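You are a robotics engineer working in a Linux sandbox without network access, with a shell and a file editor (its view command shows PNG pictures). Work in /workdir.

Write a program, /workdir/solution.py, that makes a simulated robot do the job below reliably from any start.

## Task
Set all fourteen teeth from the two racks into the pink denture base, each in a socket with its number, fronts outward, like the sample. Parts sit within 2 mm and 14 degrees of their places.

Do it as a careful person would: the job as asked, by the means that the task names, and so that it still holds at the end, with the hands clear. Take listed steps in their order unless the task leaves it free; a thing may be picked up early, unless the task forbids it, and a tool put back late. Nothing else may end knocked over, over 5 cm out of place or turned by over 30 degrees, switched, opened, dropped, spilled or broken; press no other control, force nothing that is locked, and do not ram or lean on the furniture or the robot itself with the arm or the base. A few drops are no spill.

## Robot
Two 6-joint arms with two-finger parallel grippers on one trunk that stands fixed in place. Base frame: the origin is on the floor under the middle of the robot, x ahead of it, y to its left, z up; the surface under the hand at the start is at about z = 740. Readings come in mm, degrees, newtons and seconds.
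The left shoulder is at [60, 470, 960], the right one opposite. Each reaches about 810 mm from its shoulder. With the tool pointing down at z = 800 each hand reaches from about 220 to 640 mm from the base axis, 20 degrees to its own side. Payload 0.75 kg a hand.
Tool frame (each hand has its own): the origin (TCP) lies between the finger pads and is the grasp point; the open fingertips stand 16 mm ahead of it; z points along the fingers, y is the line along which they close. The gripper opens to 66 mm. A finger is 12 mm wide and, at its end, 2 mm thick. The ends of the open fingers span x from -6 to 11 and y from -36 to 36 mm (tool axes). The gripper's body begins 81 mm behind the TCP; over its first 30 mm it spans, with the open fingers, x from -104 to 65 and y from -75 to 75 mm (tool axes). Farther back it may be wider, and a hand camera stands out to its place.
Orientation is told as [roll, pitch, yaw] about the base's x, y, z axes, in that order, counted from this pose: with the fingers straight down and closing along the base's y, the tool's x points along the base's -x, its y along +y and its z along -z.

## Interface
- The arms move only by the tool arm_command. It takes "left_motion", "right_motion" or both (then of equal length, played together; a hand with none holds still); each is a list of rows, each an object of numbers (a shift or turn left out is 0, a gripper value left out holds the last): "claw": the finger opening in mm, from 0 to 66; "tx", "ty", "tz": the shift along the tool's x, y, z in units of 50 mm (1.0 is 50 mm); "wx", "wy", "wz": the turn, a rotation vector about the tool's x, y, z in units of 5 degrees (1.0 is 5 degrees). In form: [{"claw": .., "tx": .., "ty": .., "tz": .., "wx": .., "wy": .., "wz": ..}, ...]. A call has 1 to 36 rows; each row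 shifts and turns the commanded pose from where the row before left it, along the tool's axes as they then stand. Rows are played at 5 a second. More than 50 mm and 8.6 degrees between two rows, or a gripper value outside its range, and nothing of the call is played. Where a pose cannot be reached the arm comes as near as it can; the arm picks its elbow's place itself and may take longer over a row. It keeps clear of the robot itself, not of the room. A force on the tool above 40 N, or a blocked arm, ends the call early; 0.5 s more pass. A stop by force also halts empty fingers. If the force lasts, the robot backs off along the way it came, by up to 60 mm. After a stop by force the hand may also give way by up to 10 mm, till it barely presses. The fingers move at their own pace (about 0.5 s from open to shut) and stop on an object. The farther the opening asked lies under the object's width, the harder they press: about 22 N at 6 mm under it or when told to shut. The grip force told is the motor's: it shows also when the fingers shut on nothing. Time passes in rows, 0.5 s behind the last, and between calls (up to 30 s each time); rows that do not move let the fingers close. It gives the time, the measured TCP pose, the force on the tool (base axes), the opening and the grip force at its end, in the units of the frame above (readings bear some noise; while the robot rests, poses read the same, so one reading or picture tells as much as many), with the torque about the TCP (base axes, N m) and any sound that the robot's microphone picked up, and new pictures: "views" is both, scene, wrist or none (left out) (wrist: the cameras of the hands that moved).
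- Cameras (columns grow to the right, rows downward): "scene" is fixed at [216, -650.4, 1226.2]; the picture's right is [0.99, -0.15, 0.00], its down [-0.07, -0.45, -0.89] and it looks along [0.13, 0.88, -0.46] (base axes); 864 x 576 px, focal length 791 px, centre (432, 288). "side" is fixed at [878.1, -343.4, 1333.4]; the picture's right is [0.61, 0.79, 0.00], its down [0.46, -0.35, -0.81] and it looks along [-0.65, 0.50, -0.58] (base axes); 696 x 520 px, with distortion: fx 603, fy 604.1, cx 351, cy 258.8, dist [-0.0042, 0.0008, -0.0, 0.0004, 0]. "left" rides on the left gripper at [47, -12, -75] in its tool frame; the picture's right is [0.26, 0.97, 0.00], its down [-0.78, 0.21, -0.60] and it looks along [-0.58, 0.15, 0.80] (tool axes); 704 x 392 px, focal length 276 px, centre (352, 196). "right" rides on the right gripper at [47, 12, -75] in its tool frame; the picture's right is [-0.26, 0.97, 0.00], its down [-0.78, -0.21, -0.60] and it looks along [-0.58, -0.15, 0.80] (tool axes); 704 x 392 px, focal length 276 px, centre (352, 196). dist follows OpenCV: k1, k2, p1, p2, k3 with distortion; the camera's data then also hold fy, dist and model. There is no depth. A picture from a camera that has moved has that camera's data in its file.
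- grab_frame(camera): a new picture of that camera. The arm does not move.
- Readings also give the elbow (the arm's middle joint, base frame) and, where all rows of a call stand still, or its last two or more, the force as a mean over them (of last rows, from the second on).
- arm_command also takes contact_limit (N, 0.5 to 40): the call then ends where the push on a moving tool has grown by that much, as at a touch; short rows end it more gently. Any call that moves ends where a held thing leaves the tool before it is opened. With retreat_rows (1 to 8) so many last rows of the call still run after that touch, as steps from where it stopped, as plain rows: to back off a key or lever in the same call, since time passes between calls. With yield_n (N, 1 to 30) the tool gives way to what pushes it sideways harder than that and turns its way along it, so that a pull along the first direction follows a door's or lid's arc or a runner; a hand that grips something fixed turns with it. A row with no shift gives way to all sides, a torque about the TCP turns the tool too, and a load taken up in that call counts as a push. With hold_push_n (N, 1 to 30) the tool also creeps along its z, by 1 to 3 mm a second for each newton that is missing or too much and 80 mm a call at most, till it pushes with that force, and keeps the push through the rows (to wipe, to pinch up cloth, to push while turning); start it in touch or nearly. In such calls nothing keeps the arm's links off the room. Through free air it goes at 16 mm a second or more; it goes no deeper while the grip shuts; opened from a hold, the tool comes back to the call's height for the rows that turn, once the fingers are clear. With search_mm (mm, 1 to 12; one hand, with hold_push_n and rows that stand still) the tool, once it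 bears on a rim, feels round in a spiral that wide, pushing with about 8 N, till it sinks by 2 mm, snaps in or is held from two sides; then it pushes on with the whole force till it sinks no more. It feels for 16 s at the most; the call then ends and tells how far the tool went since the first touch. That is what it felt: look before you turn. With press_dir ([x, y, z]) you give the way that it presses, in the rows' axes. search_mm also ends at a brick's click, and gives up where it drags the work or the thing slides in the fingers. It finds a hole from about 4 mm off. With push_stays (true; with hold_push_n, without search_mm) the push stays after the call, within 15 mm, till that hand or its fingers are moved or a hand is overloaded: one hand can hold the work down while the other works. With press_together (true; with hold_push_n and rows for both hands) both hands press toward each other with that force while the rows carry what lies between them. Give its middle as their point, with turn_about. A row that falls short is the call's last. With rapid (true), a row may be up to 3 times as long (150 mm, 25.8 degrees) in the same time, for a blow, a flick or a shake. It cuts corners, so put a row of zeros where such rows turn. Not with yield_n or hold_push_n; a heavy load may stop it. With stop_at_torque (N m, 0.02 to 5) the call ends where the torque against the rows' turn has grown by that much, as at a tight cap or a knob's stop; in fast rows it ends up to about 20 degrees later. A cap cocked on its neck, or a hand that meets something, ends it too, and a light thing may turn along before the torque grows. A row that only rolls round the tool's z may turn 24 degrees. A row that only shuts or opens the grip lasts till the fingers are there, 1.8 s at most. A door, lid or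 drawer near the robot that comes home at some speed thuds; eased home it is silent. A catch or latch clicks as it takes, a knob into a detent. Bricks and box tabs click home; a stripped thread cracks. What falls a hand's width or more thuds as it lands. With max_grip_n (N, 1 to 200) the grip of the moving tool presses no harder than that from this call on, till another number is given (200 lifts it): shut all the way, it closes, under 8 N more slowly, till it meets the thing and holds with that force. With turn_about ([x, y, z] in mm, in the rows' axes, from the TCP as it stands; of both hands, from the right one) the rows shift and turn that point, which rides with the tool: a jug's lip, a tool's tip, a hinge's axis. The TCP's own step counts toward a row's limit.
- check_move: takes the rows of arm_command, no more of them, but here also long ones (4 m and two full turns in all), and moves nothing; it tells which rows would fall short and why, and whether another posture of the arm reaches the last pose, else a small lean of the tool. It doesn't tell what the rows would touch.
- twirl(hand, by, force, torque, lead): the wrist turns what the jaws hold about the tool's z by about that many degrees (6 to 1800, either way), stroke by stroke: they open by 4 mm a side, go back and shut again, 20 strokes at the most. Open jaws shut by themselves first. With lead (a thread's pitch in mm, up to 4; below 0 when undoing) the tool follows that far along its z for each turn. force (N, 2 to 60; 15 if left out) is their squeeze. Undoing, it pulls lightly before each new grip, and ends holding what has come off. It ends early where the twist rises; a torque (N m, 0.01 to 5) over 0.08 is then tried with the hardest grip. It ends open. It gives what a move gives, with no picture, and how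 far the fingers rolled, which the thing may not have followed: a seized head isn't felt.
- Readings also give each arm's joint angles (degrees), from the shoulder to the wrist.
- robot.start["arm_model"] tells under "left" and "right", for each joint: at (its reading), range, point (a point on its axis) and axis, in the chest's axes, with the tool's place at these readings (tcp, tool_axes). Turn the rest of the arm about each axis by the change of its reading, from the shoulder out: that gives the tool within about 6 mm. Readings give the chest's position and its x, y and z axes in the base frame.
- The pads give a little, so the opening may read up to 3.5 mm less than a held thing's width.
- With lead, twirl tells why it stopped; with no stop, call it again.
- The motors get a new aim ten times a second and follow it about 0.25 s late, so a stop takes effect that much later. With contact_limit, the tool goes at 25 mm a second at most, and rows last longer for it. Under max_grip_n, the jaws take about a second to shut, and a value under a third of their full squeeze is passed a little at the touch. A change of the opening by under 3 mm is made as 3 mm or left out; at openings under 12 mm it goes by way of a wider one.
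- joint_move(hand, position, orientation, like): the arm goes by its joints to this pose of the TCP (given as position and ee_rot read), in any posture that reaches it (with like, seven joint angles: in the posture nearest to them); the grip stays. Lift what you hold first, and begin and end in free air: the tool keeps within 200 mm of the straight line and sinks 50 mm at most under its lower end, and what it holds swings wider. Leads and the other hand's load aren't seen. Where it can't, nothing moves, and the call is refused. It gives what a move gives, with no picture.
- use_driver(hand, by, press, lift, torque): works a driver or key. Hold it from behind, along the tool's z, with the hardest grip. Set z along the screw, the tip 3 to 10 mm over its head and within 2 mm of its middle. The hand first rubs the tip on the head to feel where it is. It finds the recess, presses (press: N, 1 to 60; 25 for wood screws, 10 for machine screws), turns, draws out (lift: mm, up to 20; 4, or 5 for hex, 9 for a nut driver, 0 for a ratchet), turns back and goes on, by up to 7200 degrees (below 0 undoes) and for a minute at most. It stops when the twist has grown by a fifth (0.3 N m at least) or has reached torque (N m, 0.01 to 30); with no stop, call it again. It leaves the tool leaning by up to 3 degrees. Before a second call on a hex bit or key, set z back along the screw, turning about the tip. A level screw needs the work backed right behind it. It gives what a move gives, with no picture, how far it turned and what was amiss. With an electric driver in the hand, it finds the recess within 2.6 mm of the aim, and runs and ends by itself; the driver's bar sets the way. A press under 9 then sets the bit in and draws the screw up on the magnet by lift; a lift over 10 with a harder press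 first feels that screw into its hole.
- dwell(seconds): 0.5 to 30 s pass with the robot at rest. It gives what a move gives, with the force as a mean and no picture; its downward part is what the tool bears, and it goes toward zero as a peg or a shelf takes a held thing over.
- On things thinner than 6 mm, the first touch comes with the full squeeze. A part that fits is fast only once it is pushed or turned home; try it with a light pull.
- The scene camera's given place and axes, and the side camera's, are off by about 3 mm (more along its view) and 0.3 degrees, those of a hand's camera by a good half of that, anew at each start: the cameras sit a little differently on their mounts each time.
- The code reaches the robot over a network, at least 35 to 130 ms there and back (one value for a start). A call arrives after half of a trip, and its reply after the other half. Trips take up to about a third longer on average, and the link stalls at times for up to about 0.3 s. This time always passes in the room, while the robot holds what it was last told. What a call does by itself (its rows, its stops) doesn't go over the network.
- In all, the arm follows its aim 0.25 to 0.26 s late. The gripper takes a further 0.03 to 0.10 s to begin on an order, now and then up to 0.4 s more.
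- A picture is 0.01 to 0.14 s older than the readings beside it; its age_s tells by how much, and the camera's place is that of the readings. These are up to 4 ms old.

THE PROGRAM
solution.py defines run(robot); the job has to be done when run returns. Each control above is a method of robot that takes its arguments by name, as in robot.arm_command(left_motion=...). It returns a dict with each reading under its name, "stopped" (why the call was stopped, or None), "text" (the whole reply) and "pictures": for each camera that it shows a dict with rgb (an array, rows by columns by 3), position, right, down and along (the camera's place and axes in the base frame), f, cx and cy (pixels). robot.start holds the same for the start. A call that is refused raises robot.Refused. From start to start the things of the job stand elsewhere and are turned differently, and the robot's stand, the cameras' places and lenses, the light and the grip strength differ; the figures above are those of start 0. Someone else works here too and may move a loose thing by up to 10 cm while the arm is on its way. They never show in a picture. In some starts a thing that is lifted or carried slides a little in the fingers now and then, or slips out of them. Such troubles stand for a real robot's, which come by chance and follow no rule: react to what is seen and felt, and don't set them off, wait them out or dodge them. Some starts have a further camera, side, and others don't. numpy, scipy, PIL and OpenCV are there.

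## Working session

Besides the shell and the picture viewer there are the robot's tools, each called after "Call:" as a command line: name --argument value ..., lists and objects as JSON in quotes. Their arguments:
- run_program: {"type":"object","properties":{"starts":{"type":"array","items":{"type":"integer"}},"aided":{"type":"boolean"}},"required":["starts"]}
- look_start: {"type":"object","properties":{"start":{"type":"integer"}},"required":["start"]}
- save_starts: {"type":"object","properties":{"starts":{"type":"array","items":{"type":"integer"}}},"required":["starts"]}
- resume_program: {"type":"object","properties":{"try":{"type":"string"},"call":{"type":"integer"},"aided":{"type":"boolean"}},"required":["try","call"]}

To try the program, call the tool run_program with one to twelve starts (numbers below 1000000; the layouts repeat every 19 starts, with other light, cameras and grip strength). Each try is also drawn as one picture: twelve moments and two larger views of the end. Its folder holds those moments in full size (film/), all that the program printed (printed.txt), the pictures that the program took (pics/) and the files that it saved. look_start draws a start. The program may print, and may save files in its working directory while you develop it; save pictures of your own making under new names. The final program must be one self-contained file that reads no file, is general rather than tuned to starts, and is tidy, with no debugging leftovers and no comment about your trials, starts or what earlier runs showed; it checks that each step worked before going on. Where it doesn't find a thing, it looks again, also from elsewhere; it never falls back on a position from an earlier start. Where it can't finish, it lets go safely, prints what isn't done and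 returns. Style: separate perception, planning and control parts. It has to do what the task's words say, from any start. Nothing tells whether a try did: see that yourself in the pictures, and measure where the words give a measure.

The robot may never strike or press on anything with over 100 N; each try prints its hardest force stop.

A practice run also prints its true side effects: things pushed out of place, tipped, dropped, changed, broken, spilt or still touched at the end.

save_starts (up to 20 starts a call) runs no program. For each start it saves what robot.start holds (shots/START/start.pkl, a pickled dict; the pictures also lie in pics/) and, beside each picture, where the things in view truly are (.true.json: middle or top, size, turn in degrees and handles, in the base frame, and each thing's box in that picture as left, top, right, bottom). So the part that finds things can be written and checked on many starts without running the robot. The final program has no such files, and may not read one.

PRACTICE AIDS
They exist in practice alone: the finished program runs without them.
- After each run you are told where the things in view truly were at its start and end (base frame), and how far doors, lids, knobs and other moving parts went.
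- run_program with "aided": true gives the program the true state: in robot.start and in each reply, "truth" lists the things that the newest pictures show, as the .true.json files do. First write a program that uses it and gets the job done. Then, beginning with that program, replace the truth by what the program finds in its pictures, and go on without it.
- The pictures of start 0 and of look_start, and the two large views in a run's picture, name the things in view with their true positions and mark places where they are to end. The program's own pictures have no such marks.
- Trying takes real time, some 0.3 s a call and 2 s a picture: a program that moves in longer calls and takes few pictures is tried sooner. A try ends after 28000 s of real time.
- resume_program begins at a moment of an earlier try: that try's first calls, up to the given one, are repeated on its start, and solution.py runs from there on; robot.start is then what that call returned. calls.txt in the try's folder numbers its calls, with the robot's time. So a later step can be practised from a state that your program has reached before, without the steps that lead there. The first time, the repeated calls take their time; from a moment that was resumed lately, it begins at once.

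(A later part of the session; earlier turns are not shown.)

```bash
cd /workdir; cat src/d_base.py src/e_spot.py src/f_fit.py
```

```text
# ======================================================================================
# Perception: the denture base
# ======================================================================================

def blobs(mask, smallest):
    """The centres and areas of a mask's connected parts."""
    _, _, stats, centres = cv2.connectedComponentsWithStats(mask.astype(np.uint8))
    big = np.flatnonzero(stats[1:, cv2.CC_STAT_AREA] >= smallest) + 1
    return centres[big], stats[big, cv2.CC_STAT_AREA]


def pink_places(view):
    """Where pink things of about the base's size are, were they as high as the base."""
    places = []
    for centre, area in zip(*blobs(cv2.morphologyEx(view.pink.astype(np.uint8), cv2.MORPH_CLOSE,
                                                    np.ones((5, 5), np.uint8)), 60)):
        place = view.on_level(centre, RIM_Z - 5)
        if 400 < area / view.scale_at(place) ** 2 < 7000:
            places.append(place)
    return places


def draw_base(yaw, scale, half):
    """How red the base looks from above, at scale pixels to the millimetre."""
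    def pixels(points):
        return np.round((carry(turn('z', yaw), points)[:, :2] * scale + half) * 16).astype(np.int32)

    ends = [[side * GUM_END[0], GUM_END[1], 0] for side in (-1, 1)]
    arch = pixels([ends[0]] + [socket.frame[:3, 3] for socket in SOCKETS] + [ends[1]])
    image = np.zeros((2 * half + 1, 2 * half + 1), np.uint8)
    cv2.fillPoly(image, [arch], 220, cv2.LINE_AA, 4)
    cv2.polylines(image, [arch], False, 250, round(GUM_WIDTH * scale) - 1, cv2.LINE_AA, 4)
    cv2.fillPoly(image, [pixels(socket.rim) for socket in SOCKETS], 60, cv2.LINE_AA, 4)
    return image.astype(np.float32)


def match_base(view, near, sizes=(1.0,)):
    """Find the base within a few centimetres of a place: the match's quality and the base's pose.

    sizes are the apparent sizes to try, for a camera whose height is uncertain.
    """
    scale, half, span = 1.5, 66, 115
    xs, ys = np.meshgrid(*2 * [np.arange(-span, span + 1) / scale])
    ground = np.dstack([near[0] + xs, near[1] + ys, np.full(xs.shape, RIM_Z)])
    above = sample(np.clip(view.redness, 0, None), view.project(ground)) * view.shows(ground, 0)

    def match(yaw, size):
        scores = cv2.matchTemplate(above, draw_base(yaw, scale * size, half), cv2.TM_CCOEFF_NORMED)
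        _, score, _, (column, row) = cv2.minMaxLoc(scores)
        return score, yaw, size, ground[row + half, column + half]

    rough = max((match(yaw, 1.0) for yaw in range(0, 360, 8)), key=lambda found: found[0])[1]
    score, yaw, size, place = max((match(yaw, size) for yaw in rough + np.arange(-15, 16, 1.5) for size in sizes),
                                  key=lambda found: found[0])
    eye = view.camera[:3, 3]
    return score, standing(*eye + (place - eye) / size, yaw)


def blocked(teeth, points, directions):
    """Whether rays from some points run into any of some teeth, given as (shape, pose)."""
    samples = (points[:, None] + np.arange(1.0, 17.0)[:, None] * directions[:, None]).reshape(-1, 3)
    hit = np.zeros(len(samples), bool)
    for shape, frame in teeth:
        near = np.flatnonzero(length(samples - carry(frame, (0, 0, 9))) < 11)
        hit[near] |= shape.lookup(carry(inverse(frame), samples[near]))[:, 0] < 0.6
    return hit.reshape(len(points), 16).any(1)


def seated_teeth(sockets):
    """Shapes and poses, in the base's frame, of the teeth that fill some sockets."""
    return [(SHAPES[socket.kind], socket.seat) for socket in sockets]


def rim_edges(view, base, reach, filled=(), others=()):
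    """Match the rims of the empty sockets.  others are further teeth, in the base's frame."""
    sockets = [socket for socket in SOCKETS if socket not in filled]
    corners = np.reshape([socket.rim for socket in sockets], (-1, 3))
    sides = np.reshape([np.roll(socket.rim, -1, 0) for socket in sockets], (-1, 3)) - corners
    points = (corners[:, None] + np.linspace(0.22, 0.78, 4)[:, None] * sides[:, None]).reshape(-1, 3)
    camera = inverse(base) @ view.camera
    pixels = view.project(points, camera)
    along = unit(view.project(points + 0.01 * np.repeat(sides, 4, 0), camera) - pixels)
    outward = along[:, ::-1] * [-1, 1]
    found, clear = find_edges(view.redness, pixels, outward, reach, 0.035)
    clear &= view.shows(carry(base, points)) & (sample(view.pink, found + outward) > 0.5)
    clear &= ~blocked(seated_teeth(filled) + list(others), points, unit(camera[:3, 3] - points))
    return Edges(view, points[clear], found[clear], outward[clear])


def crown_edges(view, base, reach, filled, others=()):
    """Match the outlines of the seated teeth where no other tooth lies before or behind them."""
    camera, teeth = inverse(base) @ view.camera, seated_teeth(filled)
    points, normals = [np.zeros((0, 3))], [np.zeros((0, 3))]
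    for index, (shape, seat) in enumerate(teeth):
        crown = shape.surface[shape.surface[:, 2] > ROOT_LENGTH + 1.5]
        spots, faces = carry(seat, crown), shape.lookup(crown)[:, 1:4] @ seat[:3, :3].T
        rays = unit(spots - camera[:3, 3])
        outline = np.flatnonzero(np.abs((faces * rays).sum(1)) < 0.12)[::3]
        spots, faces, rays = spots[outline], faces[outline], rays[outline]
        rest = teeth[:index] + teeth[index + 1:] + list(others)
        free = ~(blocked(rest, spots + faces, rays) | blocked(rest, spots + faces, -rays))
        points.append(spots[free])
        normals.append(faces[free])
    points, normals = np.vstack(points), np.vstack(normals)
    pixels = view.project(points, camera)
    outward = unit(view.project(points + 0.01 * normals, camera) - pixels)
    found, clear = find_edges(-view.yellowness, pixels, outward, reach, 0.035)
    clear &= view.shows(carry(base, points + normals))
    return Edges(view, points[clear], found[clear], outward[clear])


def fit_base(view, base, spread, reaches=(4, 2.5, 1.5, 1.5), filled=(), others=()):
    """Refine the base's pose on the rims of its sockets and the outlines of its teeth.

    spread is how far each of the six coordinates may be off.  Returns the pose and the
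    number of edge points that agree with it.
    """
    x, agreeing = np.zeros(6), 0
    for reach in reaches:
        matches = [find(view, base @ motion(x * spread), reach, filled, others) for find in (rim_edges, crown_edges)]

        def cost(x):
            camera = inverse(base @ motion(x * spread)) @ view.camera
            misfit = np.concatenate([edges.errors(camera) for edges in matches])
            return np.r_[misfit / np.sqrt(1 + (misfit * 4 / reach) ** 2) / 0.4, x]

        result = least_squares(cost, x, max_nfev=10)
        x, agreeing = result.x, int(np.sum(np.abs(result.fun[:-6]) < 0.75))
    return base @ motion(x * spread), agreeing


# ======================================================================================
# Perception: spotting teeth
# ======================================================================================

SPOT_Z = TABLE_Z + 10.2     # the middle of a standing tooth


def ivory_spots(view):
    """The pixels at the middles of small ivory things on the table."""
    level = np.clip(view.yellowness * 300 + 128, 0, 255).astype(np.uint8)
    excess = view.yellowness - (cv2.medianBlur(level, 61) - 128.0) / 300
    red, green, _ = np.moveaxis(cv2.GaussianBlur(view.colour, (0, 0), 0.8), -1, 0)
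    ivory = (excess > 0.06) & (green > 0.17) & (red > 0.95 * green) & (red < 1.25 * green)
    near_pink = cv2.dilate(cv2.erode(view.pink.astype(np.uint8), np.ones((2, 2))), np.ones((19, 19))) > 0
    spots = []
    for centre, area in zip(*blobs(ivory, 8)):
        place = view.on_level(centre, SPOT_Z)
        distance = length(place - view.camera[:3, 3])
        solid = view.scale_at(place) ** 3 * distance / view.focal
        if (distance < view.focal * 1.4 and 18 < area / solid < 230 and view.shows(place, 8)
                and not near_pink[int(centre[1]), int(centre[0])]):
            spots.append(centre)
    return np.reshape(spots, (-1, 2))


def gather_spots(sightings, radius):
    """Group the spots of several views by their places on the table.

    sightings is a list of (view, pixels).  Returns the groups' places, for each the share of
    the views covering it that saw it, and the (view, group indices, pixels) of each view.
    """
    places = np.vstack([view.on_level(pixels, SPOT_Z) for view, pixels in sightings])
    owner, group, marks = np.repeat(range(len(sightings)), [len(p) for _, p in sightings]), [], []
    group, close = np.full(len(places), -1), gap(places[:, None], places) < radius
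    while (support := (close & (group < 0)).sum(1) * (group < 0)).any():
        members = close[support.argmax()] & (group < 0)
        group[members] = len(marks)
        marks.append(np.median(places[members], axis=0))
    marks = np.reshape(marks, (-1, 3))
    chances = sum(view.shows(marks, 8) & (length(marks - view.camera[:3, 3]) < view.focal * 1.2)
                  for view, _ in sightings)
    votes = np.array([len(set(owner[group == index])) for index in range(len(marks))])
    return marks, votes, chances, [(view, group[owner == index], pixels)
                                   for index, (view, pixels) in enumerate(sightings)]


# ======================================================================================
# Perception: fitting a tooth's shape to pictures
# ======================================================================================

def blurred(images, sigma):
    """Blur a stack of images with any number of channels."""
    return cv2.GaussianBlur(images.reshape(-1, *images.shape[2:]), (0, 0), sigma).reshape(images.shape)


def widened(masks, radius):
    disc = cv2.getStructuringElement(cv2.MORPH_ELLIPSE, (2 * radius + 1, 2 * radius + 1))
    return np.array([cv2.dilate(mask.astype(np.uint8), disc) > 0 for mask in masks])


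def fill_in(images, known):
    """Spread the known pixels of a stack of images over the others."""
    weights = known[..., None].astype(np.float32)
    layers = np.concatenate([images * weights, weights], -1)
    spread = sum(share * np.array([cv2.GaussianBlur(layer, (0, 0), sigma) for layer in layers])
                 for sigma, share in ((1.0, 1.0), (2.0, 1e-2), (4.0, 1e-4), (12.0, 1e-6)))
    return np.where(known[..., None], images, spread[..., :-1] / (spread[..., -1:] + 1e-14))


@dataclass(eq=False)
class Match:
    """A shape near an expected pose, and how badly it fits some pictures there."""
    shape: Shape
    expected: np.ndarray
    hinge: np.ndarray       # the axes, in the tooth's frame, along and about which it may be off
    spread: tuple           # by how much it may be off
    change: np.ndarray = field(default_factory=lambda: np.zeros(6))
    offsets: np.ndarray = None      # for each view, pixels by which it lies off its calibration
    cost: float = np.inf

    @property
    def frame(self):
        return self.expected @ self.hinge @ motion(self.change) @ inverse(self.hinge)

    @property
    def middle(self):
        return carry(self.frame, (0, 0, self.shape.height / 2))

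    def resembles(self, other, degrees):
        change = inverse(self.frame) @ other.frame
        return other.shape is self.shape and length(self.middle - other.middle) < 4 and any(
            length(step_of(change @ turn('z', yaw))[3:]) < degrees for yaw in range(0, 360, self.shape.period))


class Patches:
    """The parts of some views round a place, to be compared with drawings of a tooth.

    A drawing is the background, filled in from around the tooth, with the shape laid over it,
    shaded by whatever light fits best.  Brightness, yellowness and redness are compared.
    """

    CHANNELS = np.array([[0.3, 0.5, 1], [0.6, 0.5, -1], [0.1, -1, 0]], np.float32)
    NOISE = np.array([0.045, 0.02, 0.04], np.float32)
    BLUR = (0.75, 1.1)      # of brightness and of colour, in pixels
    STIFFNESS = np.diag([0.1, 20, 20, 20] + [100] * 7).astype(np.float32)       # against uneven light
    DOUBT = 8.0             # the cost of being off by as much as expected

    def __init__(self, views, corners, slack=0.8):
        """corners enclose the place; slack is by how many pixels each view may be off."""
        self.views, self.slack = views, slack
        outlines = np.array([view.project(corners) for view in views])
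        size = np.minimum(np.ptp(outlines, axis=1).max(0).astype(int) + 10, 150)
        starts = np.round((outlines.min(1) + outlines.max(1) - size) / 2).astype(int)
        self.pixels = starts[:, None, None] + np.indices(size).T
        self.area = size.prod()
        self.image = blurred(self.cut([view.colour for view in views]) @ self.CHANNELS, 0.5)
        self.usable = ~self.cut([view.finger_mask for view in views]) & np.array(
            [np.all((pixels >= 0) & (pixels < view.size), -1) for view, pixels in zip(views, self.pixels)])
        smooth = blurred(self.image, 0.8)
        ratio = smooth[..., 1] / (smooth[..., 0] + 0.1)
        usual = np.median(ratio, axis=(1, 2), keepdims=True)
        marked = 0.45 * np.percentile(ratio - usual, 96, axis=(1, 2), keepdims=True)
        self.ivory = (ratio - usual > np.clip(marked, 0.04, 0.1)) & (smooth[..., 2] < 0.3 * smooth[..., 0])
        self.palest = np.stack([np.minimum(usual.ravel(), 0.05) + 0.08, np.zeros(len(views))], -1)
        self.separate(self.ivory)

    def cut(self, images):
        cells = [np.clip(pixels, 0, view.size - 1) for view, pixels in zip(self.views, self.pixels)]
        return np.array([image[cell[..., 1], cell[..., 0]] for image, cell in zip(images, cells)])

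    def cover(self, shape, frame, offsets=None):
        """The pixels that a shape covers."""
        return self.draw(shape, frame, self.cast(shape, frame, offsets))[..., 0] > 0.5

    def outline(self, matches):
        """What some matches cover, with the ivory that adjoins it."""
        covered = np.any([self.cover(match.shape, match.frame, match.offsets) for match in matches], axis=0)
        return covered | (self.ivory & widened(covered, 2))

    def separate(self, teeth):
        """Fill in the background behind a mask."""
        self.background = fill_in(self.image, self.usable & ~widened(teeth, 3))
        self.weights = (self.usable[..., None] / self.NOISE).astype(np.float32)

    def cast(self, shape, frame, offsets):
        """The rays that meet a shape: their pixels, directions, first and deepest points, and widths."""
        pixels = self.pixels if offsets is None else self.pixels - offsets[:, None, None]
        directions = np.vstack([view.rays(own).reshape(-1, 3) for view, own in zip(self.views, pixels)])
        origins = np.repeat([view.camera[:3, 3] for view in self.views], self.area, axis=0)
        rays, first, deepest = shape.trace(carry(inverse(frame), origins), directions @ frame[:3, :3])
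        origins, directions = origins[rays], directions[rays]
        widths = np.array([1 / view.scale_at(frame[:3, 3]) for view in self.views])[rays // self.area]
        return rays, directions, origins + first[:, None] * directions, origins + deepest[:, None] * directions, widths

    def draw(self, shape, frame, cast):
        """Images of the terms that the shading is made of; the first is how much of a pixel is covered."""
        rays, directions, first, deepest, widths = cast
        back = inverse(frame)
        cover = np.clip(0.5 - shape.lookup(carry(back, deepest))[:, 0] / widths / 1.2, 0, 1)
        points, directions = carry(back, first), directions @ frame[:3, :3]
        values = shape.lookup(points)
        facing = np.maximum(-(values[:, 1:4] * directions).sum(1), 0.35)
        points = points + directions * np.clip(values[:, 0] / facing, -0.6, 0.3)[:, None]
        values = shape.lookup(points)
        x, y, z = frame[:3, :3] @ unit(values[:, 1:4]).T
        shelter = np.maximum(values[:, 4] + 0.36 * values[:, 0] - 0.4, 0) * (points[:, 2] > 10)
        terms = np.zeros((self.usable.size, len(self.STIFFNESS)), np.float32)
        terms[rays] = (cover * np.array([np.ones_like(x), x, y, z, x * y, x * z, y * z, x * x - y * y, z * z - 0.3,
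                                         4 * shelter, points[:, 2] / 10 - 1])).T
        return terms.reshape(*self.usable.shape, -1)

    def layers(self, terms, light):
        """The lit tooth and what it leaves of the background, each blurred as the three channels are."""
        both = np.stack([(terms @ light[:, None, :, None])[..., 0], terms[..., 0]], -1)
        sharp, soft = (blurred(both, sigma) for sigma in self.BLUR)
        tooth, cover = np.moveaxis(np.stack([sharp, soft, soft], -1), -2, 0)
        return tooth, (1 - cover) * self.background

    def illuminate(self, terms):
        """The light and tint that fit best, the misfit that is left, and each pixel's trust."""
        count = len(self.views)
        basis = blurred(terms, self.BLUR[0])
        wanted = (self.image[..., 0] - (1 - basis[..., 0]) * self.background[..., 0]).reshape(count, -1, 1)
        basis, trust = basis.reshape(count, self.area, -1), np.ones_like(self.image)
        for _ in range(2):
            weights = trust * self.weights ** 2
            weighted = (basis * weights[..., 0].reshape(count, -1, 1)).swapaxes(1, 2)
            light = np.linalg.solve(weighted @ basis + self.STIFFNESS, weighted @ wanted)[..., 0]
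            tooth, rest = self.layers(terms, light)
            tint = (weights * tooth * (self.image - rest)).sum((1, 2)) / ((weights * tooth ** 2).sum((1, 2)) + 1e-6)
            tint = np.c_[np.ones(count), np.clip(tint[:, 1:], self.palest, 0.5)].astype(np.float32)[:, None, None]
            misfit = (tooth * tint + rest - self.image) * self.weights
            trust = 1 / (1 + misfit ** 2 / 4)
        return light, tint, misfit, trust, basis

    def slopes(self, match, free, cast, light, tint, trust, basis):
        """How the misfit changes with the free coordinates of a match, less what the light could explain."""
        def drawing(step):
            frame = replace(match, change=match.change + step).frame
            tooth, rest = self.layers(self.draw(match.shape, frame, cast), light)
            return tooth * tint + rest

        count, root, start = len(self.views), self.weights * np.sqrt(trust), drawing(0)
        steps = np.diag([0.1] * 3 + [1.0] * 3)[free]
        columns = np.stack([(drawing(step) - start) * root / float(step.sum()) for step in steps], -1)
        columns = columns.reshape(count, self.area, 3, -1)
        basis = basis * root[..., 0].reshape(count, -1, 1)
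        across = basis.swapaxes(1, 2)
        columns[:, :, 0] -= basis @ np.linalg.solve(across @ basis + self.STIFFNESS, across @ columns[:, :, 0])
        return columns.reshape(count, -1, len(free))

    def refine(self, match, rounds=6):
        """Improve a match."""
        count, free = len(self.views), np.flatnonzero(match.spread)
        scales = np.r_[np.take(match.spread, free), np.full(2 * count, self.slack)]
        x = np.r_[match.change[free], np.zeros(2 * count) if match.offsets is None else match.offsets.ravel()] / scales
        best = None
        for remaining in range(rounds, -1, -1):
            change, offsets = np.split(x * scales, [len(free)])
            match = replace(match, change=change @ np.eye(6)[free], offsets=offsets.reshape(-1, 2))
            cast = self.cast(match.shape, match.frame, match.offsets)
            light, tint, misfit, trust, basis = self.illuminate(self.draw(match.shape, match.frame, cast))
            match.cost = float(4 * np.log1p(misfit ** 2 / 4).sum() + self.DOUBT * x @ x)
            gain = np.inf if best is None else best.cost - match.cost
            best = match if gain > 0 else best
            if not remaining or abs(gain) < 0.001 * match.cost:
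                return best
            slopes = self.slopes(match, free, cast, light, tint, trust, basis)
            jacobian = np.zeros((count, slopes.shape[1], len(x)), np.float32)
            jacobian[..., :len(free)] = slopes
            for index, view in enumerate(self.views):
                across = (match.expected @ match.hinge)[:3, :3].T @ view.camera[:3, :2] / view.scale_at(match.middle)
                jacobian[index, :, len(free) + 2 * index:][:, :2] = slopes[index, :, :3] @ across
            jacobian = jacobian.reshape(-1, len(x)) * scales
            x = x - 1.2 * np.linalg.solve(jacobian.T @ jacobian + self.DOUBT * np.eye(len(x)),
                                          jacobian.T @ (misfit * np.sqrt(trust)).ravel() + self.DOUBT * x)

    def contest(self, matches, likeness=12):
        """Refine rival matches, dropping the poor and the duplicate ones; the best comes first."""
        for rounds, survivors in ((1, 20), (2, 10), (4, 6), (6, 6)):
            ranked = sorted((self.refine(match, rounds) for match in matches), key=lambda match: match.cost)
            matches = []
            for match in ranked:
                if len(matches) < survivors and not any(match.resembles(other, likeness) for other in matches):
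                    matches.append(match)
            self.separate(self.outline([match for match in matches[:2] if match.cost < 1.5 * matches[0].cost]))
        return matches

    def unexplained(self, match):
        """The cost of a match as a share of the cost of there being no tooth."""
        return match.cost / (4 * np.log1p(((self.background - self.image) * self.weights) ** 2 / 4).sum())


def hull(frame, margin=0.0):
    """Points that enclose any tooth in a pose."""
    ring = [carry(turn('z', yaw), (5.5 + margin, 0, 0)) for yaw in range(0, 360, 45)]
    return carry(frame, [point + z * UP for point in ring for z in (-1 - margin, 18 + margin)])


def upright(shape, place, yaw):
    """The guess that a tooth stands on the table."""
    return Match(shape, standing(*place[:2], TABLE_Z, yaw), shift(0, 0, 8), (2, 2, 0.7, 0, 0, 40))


def recognise_standing(patches, place, kinds):
    """The likely ways in which a tooth of one of some kinds stands near a place, the best first."""
    rough = patches.refine(upright(SHAPES['premolar'], place, 0))
    patches.separate(patches.outline([rough]))
    return patches.contest([upright(SHAPES[kind], rough.middle, yaw)
                            for kind in kinds for yaw in range(0, SHAPES[kind].period, 30)])


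def fit_in_hand(views, shape, expected, spread):
    """The pose of a held tooth in the tool's frame.  spread is told about the grip, in the tool's axes."""
    patches = Patches([view.from_tool() for view in views], hull(expected, 2), slack=0.05)
    guess = Match(shape, expected, inverse(expected) @ shift(*GRIP_POINT), spread)
    starts = [replace(guess, change=np.r_[0, 0, 0, 1.2 * np.multiply(way, spread[3:5]), 0])
              for way in ((0, 0), (1, 0), (-1, 0), (0, 1), (0, -1))]
    patches.separate(np.any([patches.cover(shape, start.frame) for start in starts], axis=0))
    match = patches.contest(starts, 4)[0]
    return match, patches
```

```bash
cd /workdir; cat src/k_plan.py src/m_arm.py src/n_survey.py
```

```text
# ======================================================================================
# Planning
# ======================================================================================

CLUTTER_Z = TABLE_Z + 62    # other things near the work are no higher than this


class Ground:
    """What is known to stand on the table."""

    def __init__(self, base):
        self.base = base
        self.posts = []         # round things: (place, radius, top)

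    def heights(self, points):
        heights = np.where(points[:, 0] < 195, 845.0, TABLE_Z)      # the robot's own deck
        for place, radius, top in self.posts + [(self.base[:3, 3], BASE_RADIUS + 3, RIM_Z - 11), (self.base[:3, 3], 41, RIM_Z + 11)]:
            heights = np.where(gap(points, place) < radius, np.maximum(heights, top), heights)
        return heights


@dataclass(eq=False)
class Hold:
    """A way to hold a tooth."""
    tool: np.ndarray        # the tool's pose in the tooth's frame
    width: float
    sideways: bool          # the fingers are on the tooth's sides, not on its front and back
    lean: float             # of the tool from the tooth's axis; positive with the camera's side low

    @property
    def approach(self):
        """The opening with which the fingers come down round the tooth."""
        return max(self.width + 8, 13.0)


def make_hold(shape, yaw, lean):
    grip = shift(0, 0, GRIP_HEIGHT[shape.kind])
    tool = grip @ turn('z', yaw) @ turn('y', 180 - lean) @ shift(*-(FINGERTIP - (0, 0, 1.5)))
    points = carry(inverse(tool), shape.surface)
    across = points[points[:, 2] < FINGERTIP[2], 1]
    return Hold(tool @ shift(0, (across.min() + across.max()) / 2, 0), np.ptp(across), yaw % 180 != 0, lean)


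GRIP_HEIGHT = {'central incisor': 12.5, 'lateral incisor': 12.0, 'canine': 12.5, 'premolar': 11.7, 'molar': 11.7}
HOLDS = {kind: [make_hold(shape, yaw, lean) for yaw in range(0, 360, 90) for lean in (-45, -35, -25, -15, -8, 0, 8, 16, 25, 35, 45)]
         for kind, shape in SHAPES.items()}


def strain(arm, tool):
    """How awkward a tool pose is for an arm; infinite where it cannot be taken up."""
    joints = arm.calibration.solve(tool)
    if not arm.chain.allows(joints, 4):
        return np.inf
    return max(45 - joints[2], 0) ** 2 / 100 + max(30 - joints[4], 0) ** 2 / 100


def viewpoints(arm, target, ground):
    """Joint angles for close looks at a place on the table, each from as new a side as possible."""
    outline, options = gripper_points(40), []
    sight = arm.calibration.mount[:3, :3] @ unit(np.array([0, -0.5, 1]))
    for lean in (8, 30, 42):
        for yaw in heading(target - arm.chain.shoulder) + np.arange(0, 360, 20):
            tool = turn('z', yaw) @ turn('y', 180 - lean)
            ray = tool[:3, :3] @ sight
            for distance in range(110, 200, 5):
                tool[:3, 3] = target - distance * ray - tool[:3, :3] @ arm.calibration.mount[:3, 3]
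                points = carry(tool, outline)
                if np.all(points[:, 2] > np.maximum(ground.heights(points) + 8, CLUTTER_Z)):
                    if strain(arm, tool) < np.inf:
                        options.append((ray, arm.calibration.solve(tool), distance + 2 * abs(lean - 30) / 3))
                    break
    rays = []
    while options:
        def merit(option):
            ray, joints, distance = option
            novelty = min([length(ray - other) for other in rays] + [0.8])
            return 200 * novelty - distance - 0.15 * np.abs(joints - arm.joints).max()

        ray, joints, _ = options.pop(max(range(len(options)), key=lambda index: merit(options[index])))
        rays.append(ray)
        yield joints


def pick_cost(arm, tool, opening, place, ground):
    """What speaks against coming down to a tool pose at a tooth on the table."""
    cost = strain(arm, tool) + strain(arm, shift(0, 0, 45) @ tool)
    if cost < np.inf:
        points = carry(tool, gripper_points(opening))
        known = np.max(ground.heights(points) - points[:, 2])
        unknown = np.max(np.minimum(TABLE_Z + 1.3 * (gap(points, place) - 22), CLUTTER_Z) - points[:, 2])
        cost += (np.inf if known > 5 else 4 * max(known + 0.3, 0)) + 0.25 * max(unknown, 0)
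    return cost


def room_to_sink(hold, socket, flip, filled):
    """How deep the root can enter its socket before the fingers meet the gum or another tooth."""
    tool = socket.frame @ turn('z', flip) @ hold.tool
    points = carry(tool, np.vstack([gripper_points(hold.width - 0.8), gripper_points(hold.width + 3)]))
    points = points[(points[:, 2] < 20) & (gap(points, socket.frame[:3, 3]) < 30)]
    depths = np.arange(0, 7.1, 0.5)
    sunk = (points - depths[:, None, None] * UP).reshape(-1, 3)
    hit = sunk[:, 2] < 0.5
    for shape, seat in seated_teeth(filled):
        if gap(seat[:3, 3], socket.frame[:3, 3]) < 25:
            hit |= shape.lookup(carry(inverse(seat), sunk))[:, 0] < 0
    return depths[max(np.argmax(np.r_[hit.reshape(len(depths), -1).any(1), True]) - 1, 0)]


@dataclass(eq=False)
class Transfer:
    """One way to take a tooth to a socket."""
    cost: float
    arm: object
    hold: Hold
    socket: Socket
    flip: float             # 180 where a tooth that looks the same both ways goes in turned round


def transfers(arms, match, socket, filled, ground):
    """All ways to take a tooth straight to a socket, the best first."""
    found = []
    for arm in arms:
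        for hold in HOLDS[match.shape.kind]:
            first = pick_cost(arm, match.frame @ hold.tool, hold.approach, match.frame[:3, 3], ground)
            for flip in range(0, 360, match.shape.period) if first < np.inf else ():
                tool = ground.base @ socket.frame @ turn('z', flip) @ hold.tool
                cost = first + 2 * strain(arm, tool) + strain(arm, shift(0, 0, 30) @ tool)
                body = carry(tool, GRIPPER_BODY)
                if cost < np.inf and np.all(body[:, 2] > np.maximum(ground.heights(body) + 12, CLUTTER_Z)):
                    cost += abs(hold.lean) / 12 + 3 * (-40 < hold.lean < -10) + hold.sideways
                    cost += 2 * max(4 - room_to_sink(hold, socket, flip, filled), 0) ** 2
                    found.append(Transfer(cost, arm, hold, socket, flip))
    return sorted(found, key=lambda transfer: transfer.cost)


# ======================================================================================
# Control: one arm
# ======================================================================================

TRAVEL_Z = RIM_Z + 36       # the gripper crosses the table no lower than this


class Arm:
    """Moves one arm to true poses in spite of the sag and friction of its joints.

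    Friction holds a joint still until its aim is a dead band away.  So a joint that is to
    move is aimed that much beyond its goal, and every move ends with all aims set back to
    the middles of their bands, where nothing creeps.
    """

    SAG = np.array([0, 0.0030, 0.0015, 0, 0, 0])        # degrees for each millimetre of lever

    def __init__(self, robot, hand):
        self.robot, self.hand = robot, hand
        self.chain = Chain(robot.start['arm_model'][hand], np.array(robot.start['chest position']))
        self.band = np.array([0.14, 1.2, 0.38, 0.13, 0.24, 0.14])
        self.bias = np.zeros(6)
        self.read(robot.start)
        self.aim = self.measured
        self.calibration = Calibration(self.chain, inverse(self.measured) @ camera_pose(robot.start['pictures'][hand]))

    @property
    def tool(self):
        return self.calibration.tool(self.joints)

    def read(self, reply):
        rotation = Rotation.from_euler('xyz', reply[f'{self.hand}_ee_rot'], degrees=True).as_matrix()
        self.measured = pose(rotation, reply[f'{self.hand}_position']) @ FINGERS_DOWN
        self.joints = self.chain.solve(self.measured)
        self.opening = reply[f'{self.hand}_width']
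        self.reply = reply

    def view(self):
        """The view of the hand's camera from where it stands."""
        picture = (self.reply.get('pictures') or {}).get(self.hand)
        if picture is None:
            picture = self.robot.grab_frame(camera=self.hand)['pictures'][self.hand]
        return View(picture, self.calibration, self.joints, self.opening)

    def jump(self, joints):
        """Go by the robot's own joint move, which also makes its aim known exactly."""
        aim = self.chain.tool(joints)
        angles = Rotation.from_matrix((aim @ inverse(FINGERS_DOWN))[:3, :3]).as_euler('xyz', degrees=True)
        self.read(self.robot.joint_move(hand=self.hand, position=aim[:3, 3].tolist(), orientation=angles.tolist()))
        self.aim = aim

    def play(self, aims, opening=None, look=False, **options):
        """Send a row for each set of joint aims; True if all were played."""
        most_mm, most_degrees = (140, 24) if options.get('rapid') else (48, 8.2)
        rows = []
        for aim in self.chain.tool(np.array(aims)):
            step = step_of(inverse(self.aim) @ aim)
            count = int(max(length(step[:3]) / most_mm, length(step[3:]) / most_degrees)) + 1
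            for index in range(count):
                travel = step[:3] @ motion(step * index / count)[:3, :3]
                values = np.r_[travel / 50, step[3:] / 5] / count
                rows.append(dict(zip(('tx', 'ty', 'tz', 'wx', 'wy', 'wz'), values.tolist())))
            self.aim = aim
        if opening is not None:
            rows[0]['claw'] = float(opening)
        while rows:
            part, rows = rows[:36], rows[36:]
            views = 'wrist' if look and not rows else 'none'
            self.read(self.robot.arm_command(**{f'{self.hand}_motion': part}, views=views, **options))
            if self.reply['stopped']:
                self.aim = self.measured
                return False
        return True

    def resting_aim(self, joints):
        return joints - self.SAG * self.chain.levers(joints) - self.bias

    def follow(self, path, **options):
        """Pass through a list of joint angles and come to rest at the last."""
        aims, previous, way = [], self.joints, np.zeros(6)
        for joints in path:
            way = np.where(np.abs(joints - previous) > 0.02, np.sign(joints - previous), way)
            aims.append(self.resting_aim(joints) + way * self.band)
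            previous = joints
        return self.play(aims + [aims[-1], self.resting_aim(path[-1])], **options)

    def travel(self, goal, floor=None, **options):
        """Swing to some joint angles; on the way the gripper keeps above floor."""
        distance = length(self.chain.tool(goal)[:3, 3] - self.measured[:3, 3])
        count = int(max(distance / 45, np.abs(goal - self.joints).max() / 16)) + 2
        share = (1 - np.cos(np.linspace(0, np.pi, count + 1)[1:, None])) / 2
        path = self.joints + share * (goal - self.joints)
        if floor is not None:
            outline = gripper_points(WIDE_OPEN)
            for joints in path[:-1]:
                heights = carry(self.calibration.tool(joints), outline)[:, 2]
                joints[1] += max(floor - heights.min(), 0) / self.chain.jacobian(joints, outline[heights.argmin()])[1, 2]
        return self.follow(path, rapid=True, **options)

    def glide(self, goal, pace=10.0, **options):
        """Take the tool straight to a true pose, pace millimetres to the row."""
        start = self.tool
        step = step_of(inverse(start) @ goal)
        count = int(max(length(step[:3]) / pace, length(step[3:]) / 6)) + 1
        path = [self.calibration.solve(start @ motion(step * index / count)) for index in range(1, count + 1)]
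        return self.follow(np.clip(path, Chain.LOWEST - 3, Chain.HIGHEST + 3), **options)

    def nudge(self, change, learn=True, **options):
        """Turn some joints a little while friction holds the others; learn their bands from it."""
        goal, way = self.joints + change, np.sign(change)
        rest = self.resting_aim(goal)
        done = self.play([rest + way * self.band] * 2 + [rest], **options)
        if done and learn:
            miss = np.clip(self.joints - goal, -0.6, 0.6)
            self.bias += np.where(way, 0.15, 0.35) * miss
            self.band = np.maximum(self.band - 0.08 * way * miss, 0.08)
        return done

    def settle(self, point, target, level=0.3, height=0.8, tries=14):
        """Bring a point of the tool to a target within some tolerances; True if it got there."""
        for _ in range(tries):
            error = target - carry(self.tool, point)
            if length(error[:2]) <= level and abs(error[2]) <= height:
                return True
            used = [0, 1, 4] if abs(error[2]) > 0.7 * height else [0, 4]
            swings = self.chain.jacobian(self.joints, point)[used, :len(used)]
            angles = np.linalg.solve(swings.T, error[:len(used)])
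            change = np.zeros(6)
            change[used] = np.clip(angles * (np.abs(angles) * length(swings) > 0.6 * level), -3, 3)
            if not self.nudge(change):
                return False
        return False

    def grip(self, opening, **options):
        """Move the fingers alone."""
        return self.play([self.resting_aim(self.joints)] * 2, opening, **options)


# ======================================================================================
# Control: looking round and calibrating
# ======================================================================================

class Trouble(Exception):
    """A step did not work."""


def park(arm):
    """Fold an arm away on its own side."""
    joints = np.array([np.copysign(10, -arm.chain.shoulder[1]), 0, 108, 0, 72, 0], float)
    if np.abs(arm.joints - joints).max() > 8:
        arm.travel(joints, floor=TRAVEL_Z + 20)
        arm.jump(joints)


def survey(arm):
    """Views of the part of the table that an arm reaches."""
    views, inward = [], -np.sign(arm.chain.shoulder[1])
    for azimuth, radius, lean, spin in ((14, 370, 0, 20), (12, 540, 0, -30), (26, 600, 14, 25), (32, 450, 0, -50),
                                        (45, 350, -8, 10), (56, 480, 0, -25), (44, 590, 10, 0)):
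        tool = (shift(*arm.chain.shoulder[:2], TABLE_Z + 150) @ turn('z', inward * azimuth) @ shift(radius, 0, 0)
                @ turn('y', 180 - lean) @ turn('z', inward * spin))
        arm.travel(arm.calibration.solve(tool), opening=WIDE_OPEN, look=True)
        views.append(arm.view())
    return views


def face(arm, target, distance, lean, side_lean, spin):
    """Joint angles that put a target into the finger-free half of the hand's view.

    The hand leans further outward than asked where it could not reach otherwise.
    """
    azimuth = heading(target - arm.chain.shoulder)
    for extra in range(0, 50, 3):
        tool = (shift(*target) @ turn('z', azimuth) @ turn('x', side_lean) @ turn('y', 180 - lean - extra)
                @ turn('z', spin) @ shift(-8, 0, -distance - FINGERTIP[2]))
        joints = arm.calibration.solve(tool)
        if arm.chain.allows(joints, 5) and lean + extra <= 40:
            return joints
    return None


def sight_base(view, near):
    """The base's pose as a view shows it, whether or not its camera is calibrated; or None."""
    places = [place for place in pink_places(view) if gap(place, near) < 90]
    if places:
        _, base = match_base(view, min(places, key=lambda place: gap(place, near)), (0.88, 0.94, 1.0, 1.06, 1.12))
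        base, agreeing = fit_base(view, base, (9, 9, 9, 6, 6, 6), (5, 3, 2, 1.5, 1.5))
        if agreeing > 110:
            return base
    return None


def circle_base(arm, near):
    """Look at the base from many sides: the matched rims and the base's pose in each view."""
    sightings, place = [], np.r_[near[:2], RIM_Z]
    for distance, lean, side_lean, spin in ((70, 0, 0, 0), (50, 0, 0, -75), (45, 0, 22, -150), (45, 24, 0, -95),
                                            (40, 20, -20, -10), (45, 0, -24, 80), (50, 0, 0, 155), (45, 26, 18, 60)):
        joints = face(arm, place, distance, lean, side_lean, spin)
        if joints is None:
            continue
        arm.travel(joints, floor=TRAVEL_Z, opening=WIDE_OPEN, look=True)
        view = arm.view()
        base = sight_base(view, place)
        if base is not None:
            sightings.append((rim_edges(view, base, 1.5), base))
            place = np.r_[base[:2, 3], base[2, 3] if len(sightings) > 1 else max(base[2, 3], RIM_Z)]
        elif not sightings:
            break
    return sightings


def look_round(arms):
    """Calibrate both arms.  Returns the base's pose and the places that may hold teeth."""
    views = []
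    for arm in arms:
        views += survey(arm)
        park(arm)
    fingers = []
    for arm in arms:
        own = [view for view in views if view.calibration is arm.calibration]
        for reach in (14, 5, 2):
            edges = [finger_edges(view, reach) for view in own[1:5]]
            calibrate(edges, [], [], np.eye(4), np.zeros((0, 3)))
        fingers += edges
    for view in views:
        view.relocate()
    pink = [place for view in views for place in pink_places(view)]
    pink.sort(key=lambda place: abs(place[1]))
    sightings, tried = [], []
    for place in pink:
        if not sightings and all(gap(place, other) > 60 for other in tried):
            tried.append(place)
            for arm in sorted(arms, key=lambda arm: gap(arm.chain.shoulder, place)):
                if arm is arms[0] or True:
                    sightings += circle_base(arm, place)
                    park(arm)
    if not sightings:
        raise Trouble('the pink base was not found')
    rims = [edges for edges, _ in sightings]
    base = standing(*sightings[0][1][:2, 3], RIM_Z, yaw_of(sightings[0][1]))
    base, _, typical = calibrate(fingers, rims, [], base, np.zeros((0, 3)))
    for view in views:
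        view.relocate()
    seen = [(view, ivory_spots(view)) for view in views + [edges.view for edges in rims]]
    for radius in (10, 6, 4):
        marks, votes, chances, spots = gather_spots(seen, radius)
        sure = (votes >= 3) & (votes > 0.5 * chances)
        renumber = np.cumsum(sure) - 1
        spots = [(view, renumber[which[sure[which]]], pixels[sure[which]]) for view, which, pixels in spots]
        base, _, typical = calibrate(fingers, rims, spots, base, marks[sure])
    return base, gather_spots(seen, 7)[:3], views
```

```bash
cd /workdir; cat dev/t2.py dev/wrap.py dev/build.sh dev/lib.py dev/kv.py
```

```text
def keep(tag,**kw):
    _K.append(dict(tag=tag,n=_R.n,**kw));_pk.dump(_K,open('keep.pkl','wb'))
_K=[]
def kv(tag,arm,**kw):
    v=arm.view();keep(tag,hand=arm.hand,joints=v.joints,opening=v.opening,cal=(arm.calibration.values,arm.calibration.nominal_mount),**kw);return v
def examine(arm,place,ground):
    views=[]
    for j in viewpoints(arm,np.r_[place[:2],SPOT_Z],ground):
        arm.travel(j,floor=TRAVEL_Z if not views else CLUTTER_Z+18,opening=40,look=True);views.append(kv('examine',arm,place=place))
        if len(views)>=3:
            M=recognise_standing(Patches(views,standing_hull(place),.75),place,list(SHAPES));m=M[0];alt=([x for x in M if not x.resembles(m,35)]+M[-1:])[0]
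            if alt.cost>1.25*m.cost or len(views)>5: break
    note('examined',m.shape.kind,m.frame[:3,3],'%.1f'%yaw_of(m.frame),len(views),'margin %.2f'%(alt.cost/m.cost),'off',m.offsets.ravel());return m
def look_again(view,m,spread=(2,2,.01,0,0,2)):
    P=Patches([view],standing_hull(m.frame[:3,3]),.75);m=P.refine(m.shape,m.frame,spread,slack=.01);P.separate(P.outline([m]));return P.refine(m.shape,m.frame,spread,slack=.01)
def run(robot):
    arms=[Arm(robot,h) for h in('left','right')]
    for a in arms: a.jump(np.array([np.copysign(10,-a.chain.shoulder[1]),0,108,0,72,0],float))
    base,(marks,votes,chances),views=look_round(arms);note('base',base[:3,3],yaw_of(base));ground=Ground(base);keep('base',base=base)
    T=[t for t in robot.start['truth'] if 'size' in t and max(t['size'])<25 and t['tilt']<5];T.sort(key=lambda t:(t['size'][2],-t['centre'][1]));filled=[];last=None
    for k,t in enumerate(T):
        place=marks[gap(marks,t['centre']).argmin()];arm=min(arms,key=lambda a:gap(a.chain.shoulder,place));note('-----',t['name'],t['centre'],t['yaw'])
        if last not in(None,arm): park(last)
        last=arm;m=examine(arm,place,ground)
        O=sorted([x for s in SOCKETS if s.kind==m.shape.kind and s not in filled for x in transfers(arms,m,s,filled,ground)],key=lambda x:x.cost+(x.hold.sideways!=(k%2==1))*4)
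        if not O: note('no transfer');continue
        x=O[0];h=x.hold;room=room_to_sink(h,x.socket,x.flip,filled);note('plan',x.arm.hand,x.socket.name,'side',h.sideways,'lean',h.lean,'w %.1f'%h.width,'cost %.1f'%x.cost,'room',room)
        if x.arm is not arm: park(arm);arm=last=x.arm
        arm.travel(arm.calibration.solve(shift(0,0,45)@m.frame@h.tool),floor=CLUTTER_Z+18,opening=h.approach)
        arm.glide(shift(0,0,11)@m.frame@h.tool,12,look=True);m2=look_again(kv('pre',arm,kind=m.shape.kind,frame=m.frame),m);note('pre',step_of(inverse(m.frame)@m2.frame),'%.0f'%m2.cost)
        goal=m2.frame@h.tool;arm.glide(goal,5);note('glide err',step_of(inverse(goal)@arm.tool));ok=arm.settle(FINGERTIP,carry(goal,FINGERTIP),.5,.7,6);note('settle',ok,carry(inverse(goal)@arm.tool,FINGERTIP)-FINGERTIP)
        m3=look_again(kv('at',arm,kind=m.shape.kind,frame=m2.frame),m2);note('at',step_of(inverse(m2.frame)@m3.frame),'%.0f'%m3.cost)
        held=inverse(arm.tool)@m3.frame;t0=arm.tool;force=(200,8)[k//2%2]
        arm.grip(0,max_grip_n=force,look=True);note('grip',force,arm.opening,arm.reply[arm.hand+'_grasp_force'],'moved',step_of(inverse(t0)@arm.tool));kv('grip',arm,kind=m.shape.kind,held=held)
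        held[1,3]=inverse(h.tool)[1,3]
        arm.glide(shift(0,0,30)@arm.tool,10,look=True);kv('lift',arm,kind=m.shape.kind,held=held);note('lift',arm.opening)
        def put(b,z): return b@x.socket.frame@turn('z',x.flip)@shift(0,0,z)@inverse(held)
        arm.glide(shift(0,0,45)@arm.tool,20)
        over=put(base,28);ray=unit(carry(over,held[:3,3])-(over@arm.calibration.mount)[:3,3]);over=shift(*np.r_[(base[:3,3]-ray*36/-ray[2]-carry(over,held[:3,3]))[:2],0])@over
        if strain(arm,over)==np.inf: over=put(base,28)
        arm.travel(arm.calibration.solve(over),floor=TRAVEL_Z,look=True);v=kv('over',arm,kind=m.shape.kind,held=held,filled=[s.name for s in filled]);note('over',arm.opening)
        b,n=fit_base(v,base,(1.5,1.5,1,.1,.1,.3),filled=filled,others=[(m.shape,inverse(base)@arm.tool@held)]);note('base',n,step_of(inverse(base)@b))
        arm.glide(put(b,13),10,look=True);v=kv('hover',arm,kind=m.shape.kind,held=held,filled=[s.name for s in filled])
        b2,n=fit_base(v,b,(.7,.7,.3,.05,.05,.1),(2,1.5),filled=filled,others=[(m.shape,inverse(b)@arm.tool@held)]);note('base',n,step_of(inverse(base)@b2))
        tip=held[:3,3];S=b2@x.socket.frame
        def rel(): return carry(inverse(S)@arm.tool,tip)
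        for attempt in range(3):
            arm.glide(put(b2,2.5),4);J=arm.chain.jacobian(arm.joints,tip)[1];n0=_R.n
            ok=arm.settle(tip,S[:3,3]+J/J[2]*3-J/J[2]*.5*[1,1,0],.4,1.0,8);note('settled',ok,_R.n-n0,rel());kv('low',arm,kind=m.shape.kind,held=held,S=S)
            arm.nudge(np.array([0,-(rel()[2]+4)/J[2],0,0,0,0]),learn=False,look=True);note('down',rel(),arm.opening,arm.reply[arm.hand+'_force']);kv('down',arm,kind=m.shape.kind,held=held,S=S)
            if rel()[2]<-1.5: break
        if rel()[2]>-room+1:
            arm.glide(put(b2,-room-1),3,look=True);note('deeper',rel(),arm.opening);kv('deeper',arm,kind=m.shape.kind,held=held,S=S)
        arm.grip(arm.opening+4.5,look=True);kv('open',arm,kind=m.shape.kind,held=held,S=S);note('open',rel(),arm.opening)
        arm.glide(shift(0,0,28)@arm.tool,8);filled.append(x.socket)
        arm.glide(shift(*-20*unit(arm.tool[:3,0]*[1,1,0]))@arm.tool,20,opening=40,look=True);kv('after',arm,socket=x.socket.name,filled=[s.name for s in filled],base=b2)
    for a in arms: park(a)


# ---- development wrapper
import pickle as _pk, sys as _sys, time as _time, traceback as _tb
np.set_printoptions(suppress=True,linewidth=220,precision=2,formatter={'float':lambda v:'%.2f'%v})
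class _Log:
    def __init__(s,r):
        s.r=r;s.start=r.start;s.Refused=r.Refused;s.f=open('log.pkl','wb');s.n=0;s.t=0;s.truth={};s.put('start',{},r.start)
    def put(s,name,kw,rep):
        d={k:v for k,v in rep.items()};d['pictures']={c:dict(p) for c,p in (rep.get('pictures') or {}).items()};d['call']=name;d['kw']=kw
        s.t=rep.get('time',s.t)
        if rep.get('truth'): s.truth=rep['truth']
        _pk.dump(d,s.f);s.f.flush()
        if rep.get('stopped') or 'reach' in rep.get('text','') or 'sound' in rep.get('text',''): print('#%d'%s.n,'STOP',rep.get('stopped'),[l for l in rep['text'].split('\n') if 'reach' in l or 'sound' in l])
    def __getattr__(s,name):
        def call(**kw):
            rep=getattr(s.r,name)(**kw);s.n+=1;s.put(name,kw,rep);return rep
        return call
_run=run
def note(*a): print('#%d t%.0f'%(_R.n,_R.t),*a,flush=True)
def run(robot):
    global _R
    old=_sys.stdout;_sys.stdout=open('out.txt','w');t0=_time.time();c0=_time.process_time();_R=_Log(robot)
    try: _run(_R)
    except Exception: print(_tb.format_exc())
    finally:
        print('wall %.0f cpu %.0f'%(_time.time()-t0,_time.process_time()-c0));_sys.stdout.close();_sys.stdout=old;print(''.join(open('out.txt').readlines()[-3:])[-400:])
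#!/bin/bash
# build.sh [dev test file ...]  -> solution.py with logging wrapper;  build.sh final -> clean
cd /workdir
if [ "$1" == final ]; then cat src/*.py > solution.py; else cat src/*.py $(for f in "$@"; do echo dev/$f.py; done) dev/wrap.py > solution.py; fi
cat src/*.py > out/lib.py; python3 -m py_compile solution.py
exec(open('/workdir/out/lib.py').read())
import pickle,sys,time
np.set_printoptions(suppress=True,linewidth=220,precision=2,formatter={'float':lambda v:'%.2f'%v})
def load(run):
    L=[]
    with open(f'/workdir/runs/{run}/log.pkl','rb') as f:
        while 1:
            try: L.append(pickle.load(f))
            except EOFError: return L
def save(im,name='a',k=1): cv2.imwrite(f'/workdir/out/{name}.png',cv2.resize(np.ascontiguousarray(im),None,fx=k,fy=k,interpolation=cv2.INTER_CUBIC)[...,::-1] if im.ndim==3 else im)
def tile(ims,cols):
    h=max(i.shape[0] for i in ims);w=max(i.shape[1] for i in ims);W=np.zeros((h*((len(ims)+cols-1)//cols),w*cols,3),np.uint8)
    for k,i in enumerate(ims): W[k//cols*h:k//cols*h+i.shape[0],k%cols*w:k%cols*w+i.shape[1]]=i
    return W
class Fake:
    def __init__(s,start): s.start=start
exec(open('/workdir/dev/lib.py').read())
def keeps(run):
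    K=pickle.load(open(f'/workdir/runs/{run}/keep.pkl','rb'));L=load(run);st=L[0]
    ch={h:Chain(st['arm_model'][h],np.array(st['chest position'])) for h in('left','right')}
    for k in K:
        if 'hand' in k:
            c=Calibration(ch[k['hand']],k['cal'][1]);c.values=k['cal'][0];k['view']=View(L[k['n']]['pictures'][k['hand']],c,k['joints'],k['opening']);k['rep']=L[k['n']]
    return K
def groups(K):
    G=[];prev=None
    for k in K:
        if k['tag']=='base': continue
        if k['tag']=='examine' and (prev is None or prev['tag']!='examine' or gap(prev['place'],k['place'])>3): G.append([])
        G[-1].append(k);prev=k
    return G
def crop(v,c,w=60,h=60,k=3,text=''):
    im=cv2.getRectSubPix(np.clip(v.colour*190,0,255).astype(np.uint8),(w,h),(float(c[0]),float(c[1])));im=cv2.resize(im,None,fx=k,fy=k,interpolation=cv2.INTER_CUBIC)
    cv2.putText(im,text,(2,10),0,.38,(0,255,0),1);return im
def rgb(im): return np.clip(im@np.linalg.inv(Patches.CHANNELS)*190,0,255).astype(np.uint8)
def picture(P,m,k=3,text=''):
    cast=P.cast(m.shape,m.frame,m.offsets);terms=P.draw(m.shape,m.frame,cast);light,tint,mis,_,_=P.illuminate(terms);t,r=P.layers(terms,light);D=t*tint+r;out=[]
    for i,v in enumerate(P.views):
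        a=cv2.resize(rgb(P.image[i]),None,fx=k,fy=k,interpolation=cv2.INTER_CUBIC);b=cv2.resize(rgb(D[i]*P.usable[i][...,None]),None,fx=k,fy=k,interpolation=cv2.INTER_CUBIC)
        c=cv2.resize(terms[i,...,0],None,fx=k,fy=k,interpolation=cv2.INTER_CUBIC)>.5;e=c&~(cv2.erode(c.astype(np.uint8),np.ones((3,3)))>0);o=a.copy();o[e]=(0,255,255)
        out.append(np.hstack([o,b]))
    im=np.hstack(out);cv2.putText(im,text,(2,10),0,.38,(0,255,0),1);return im
```

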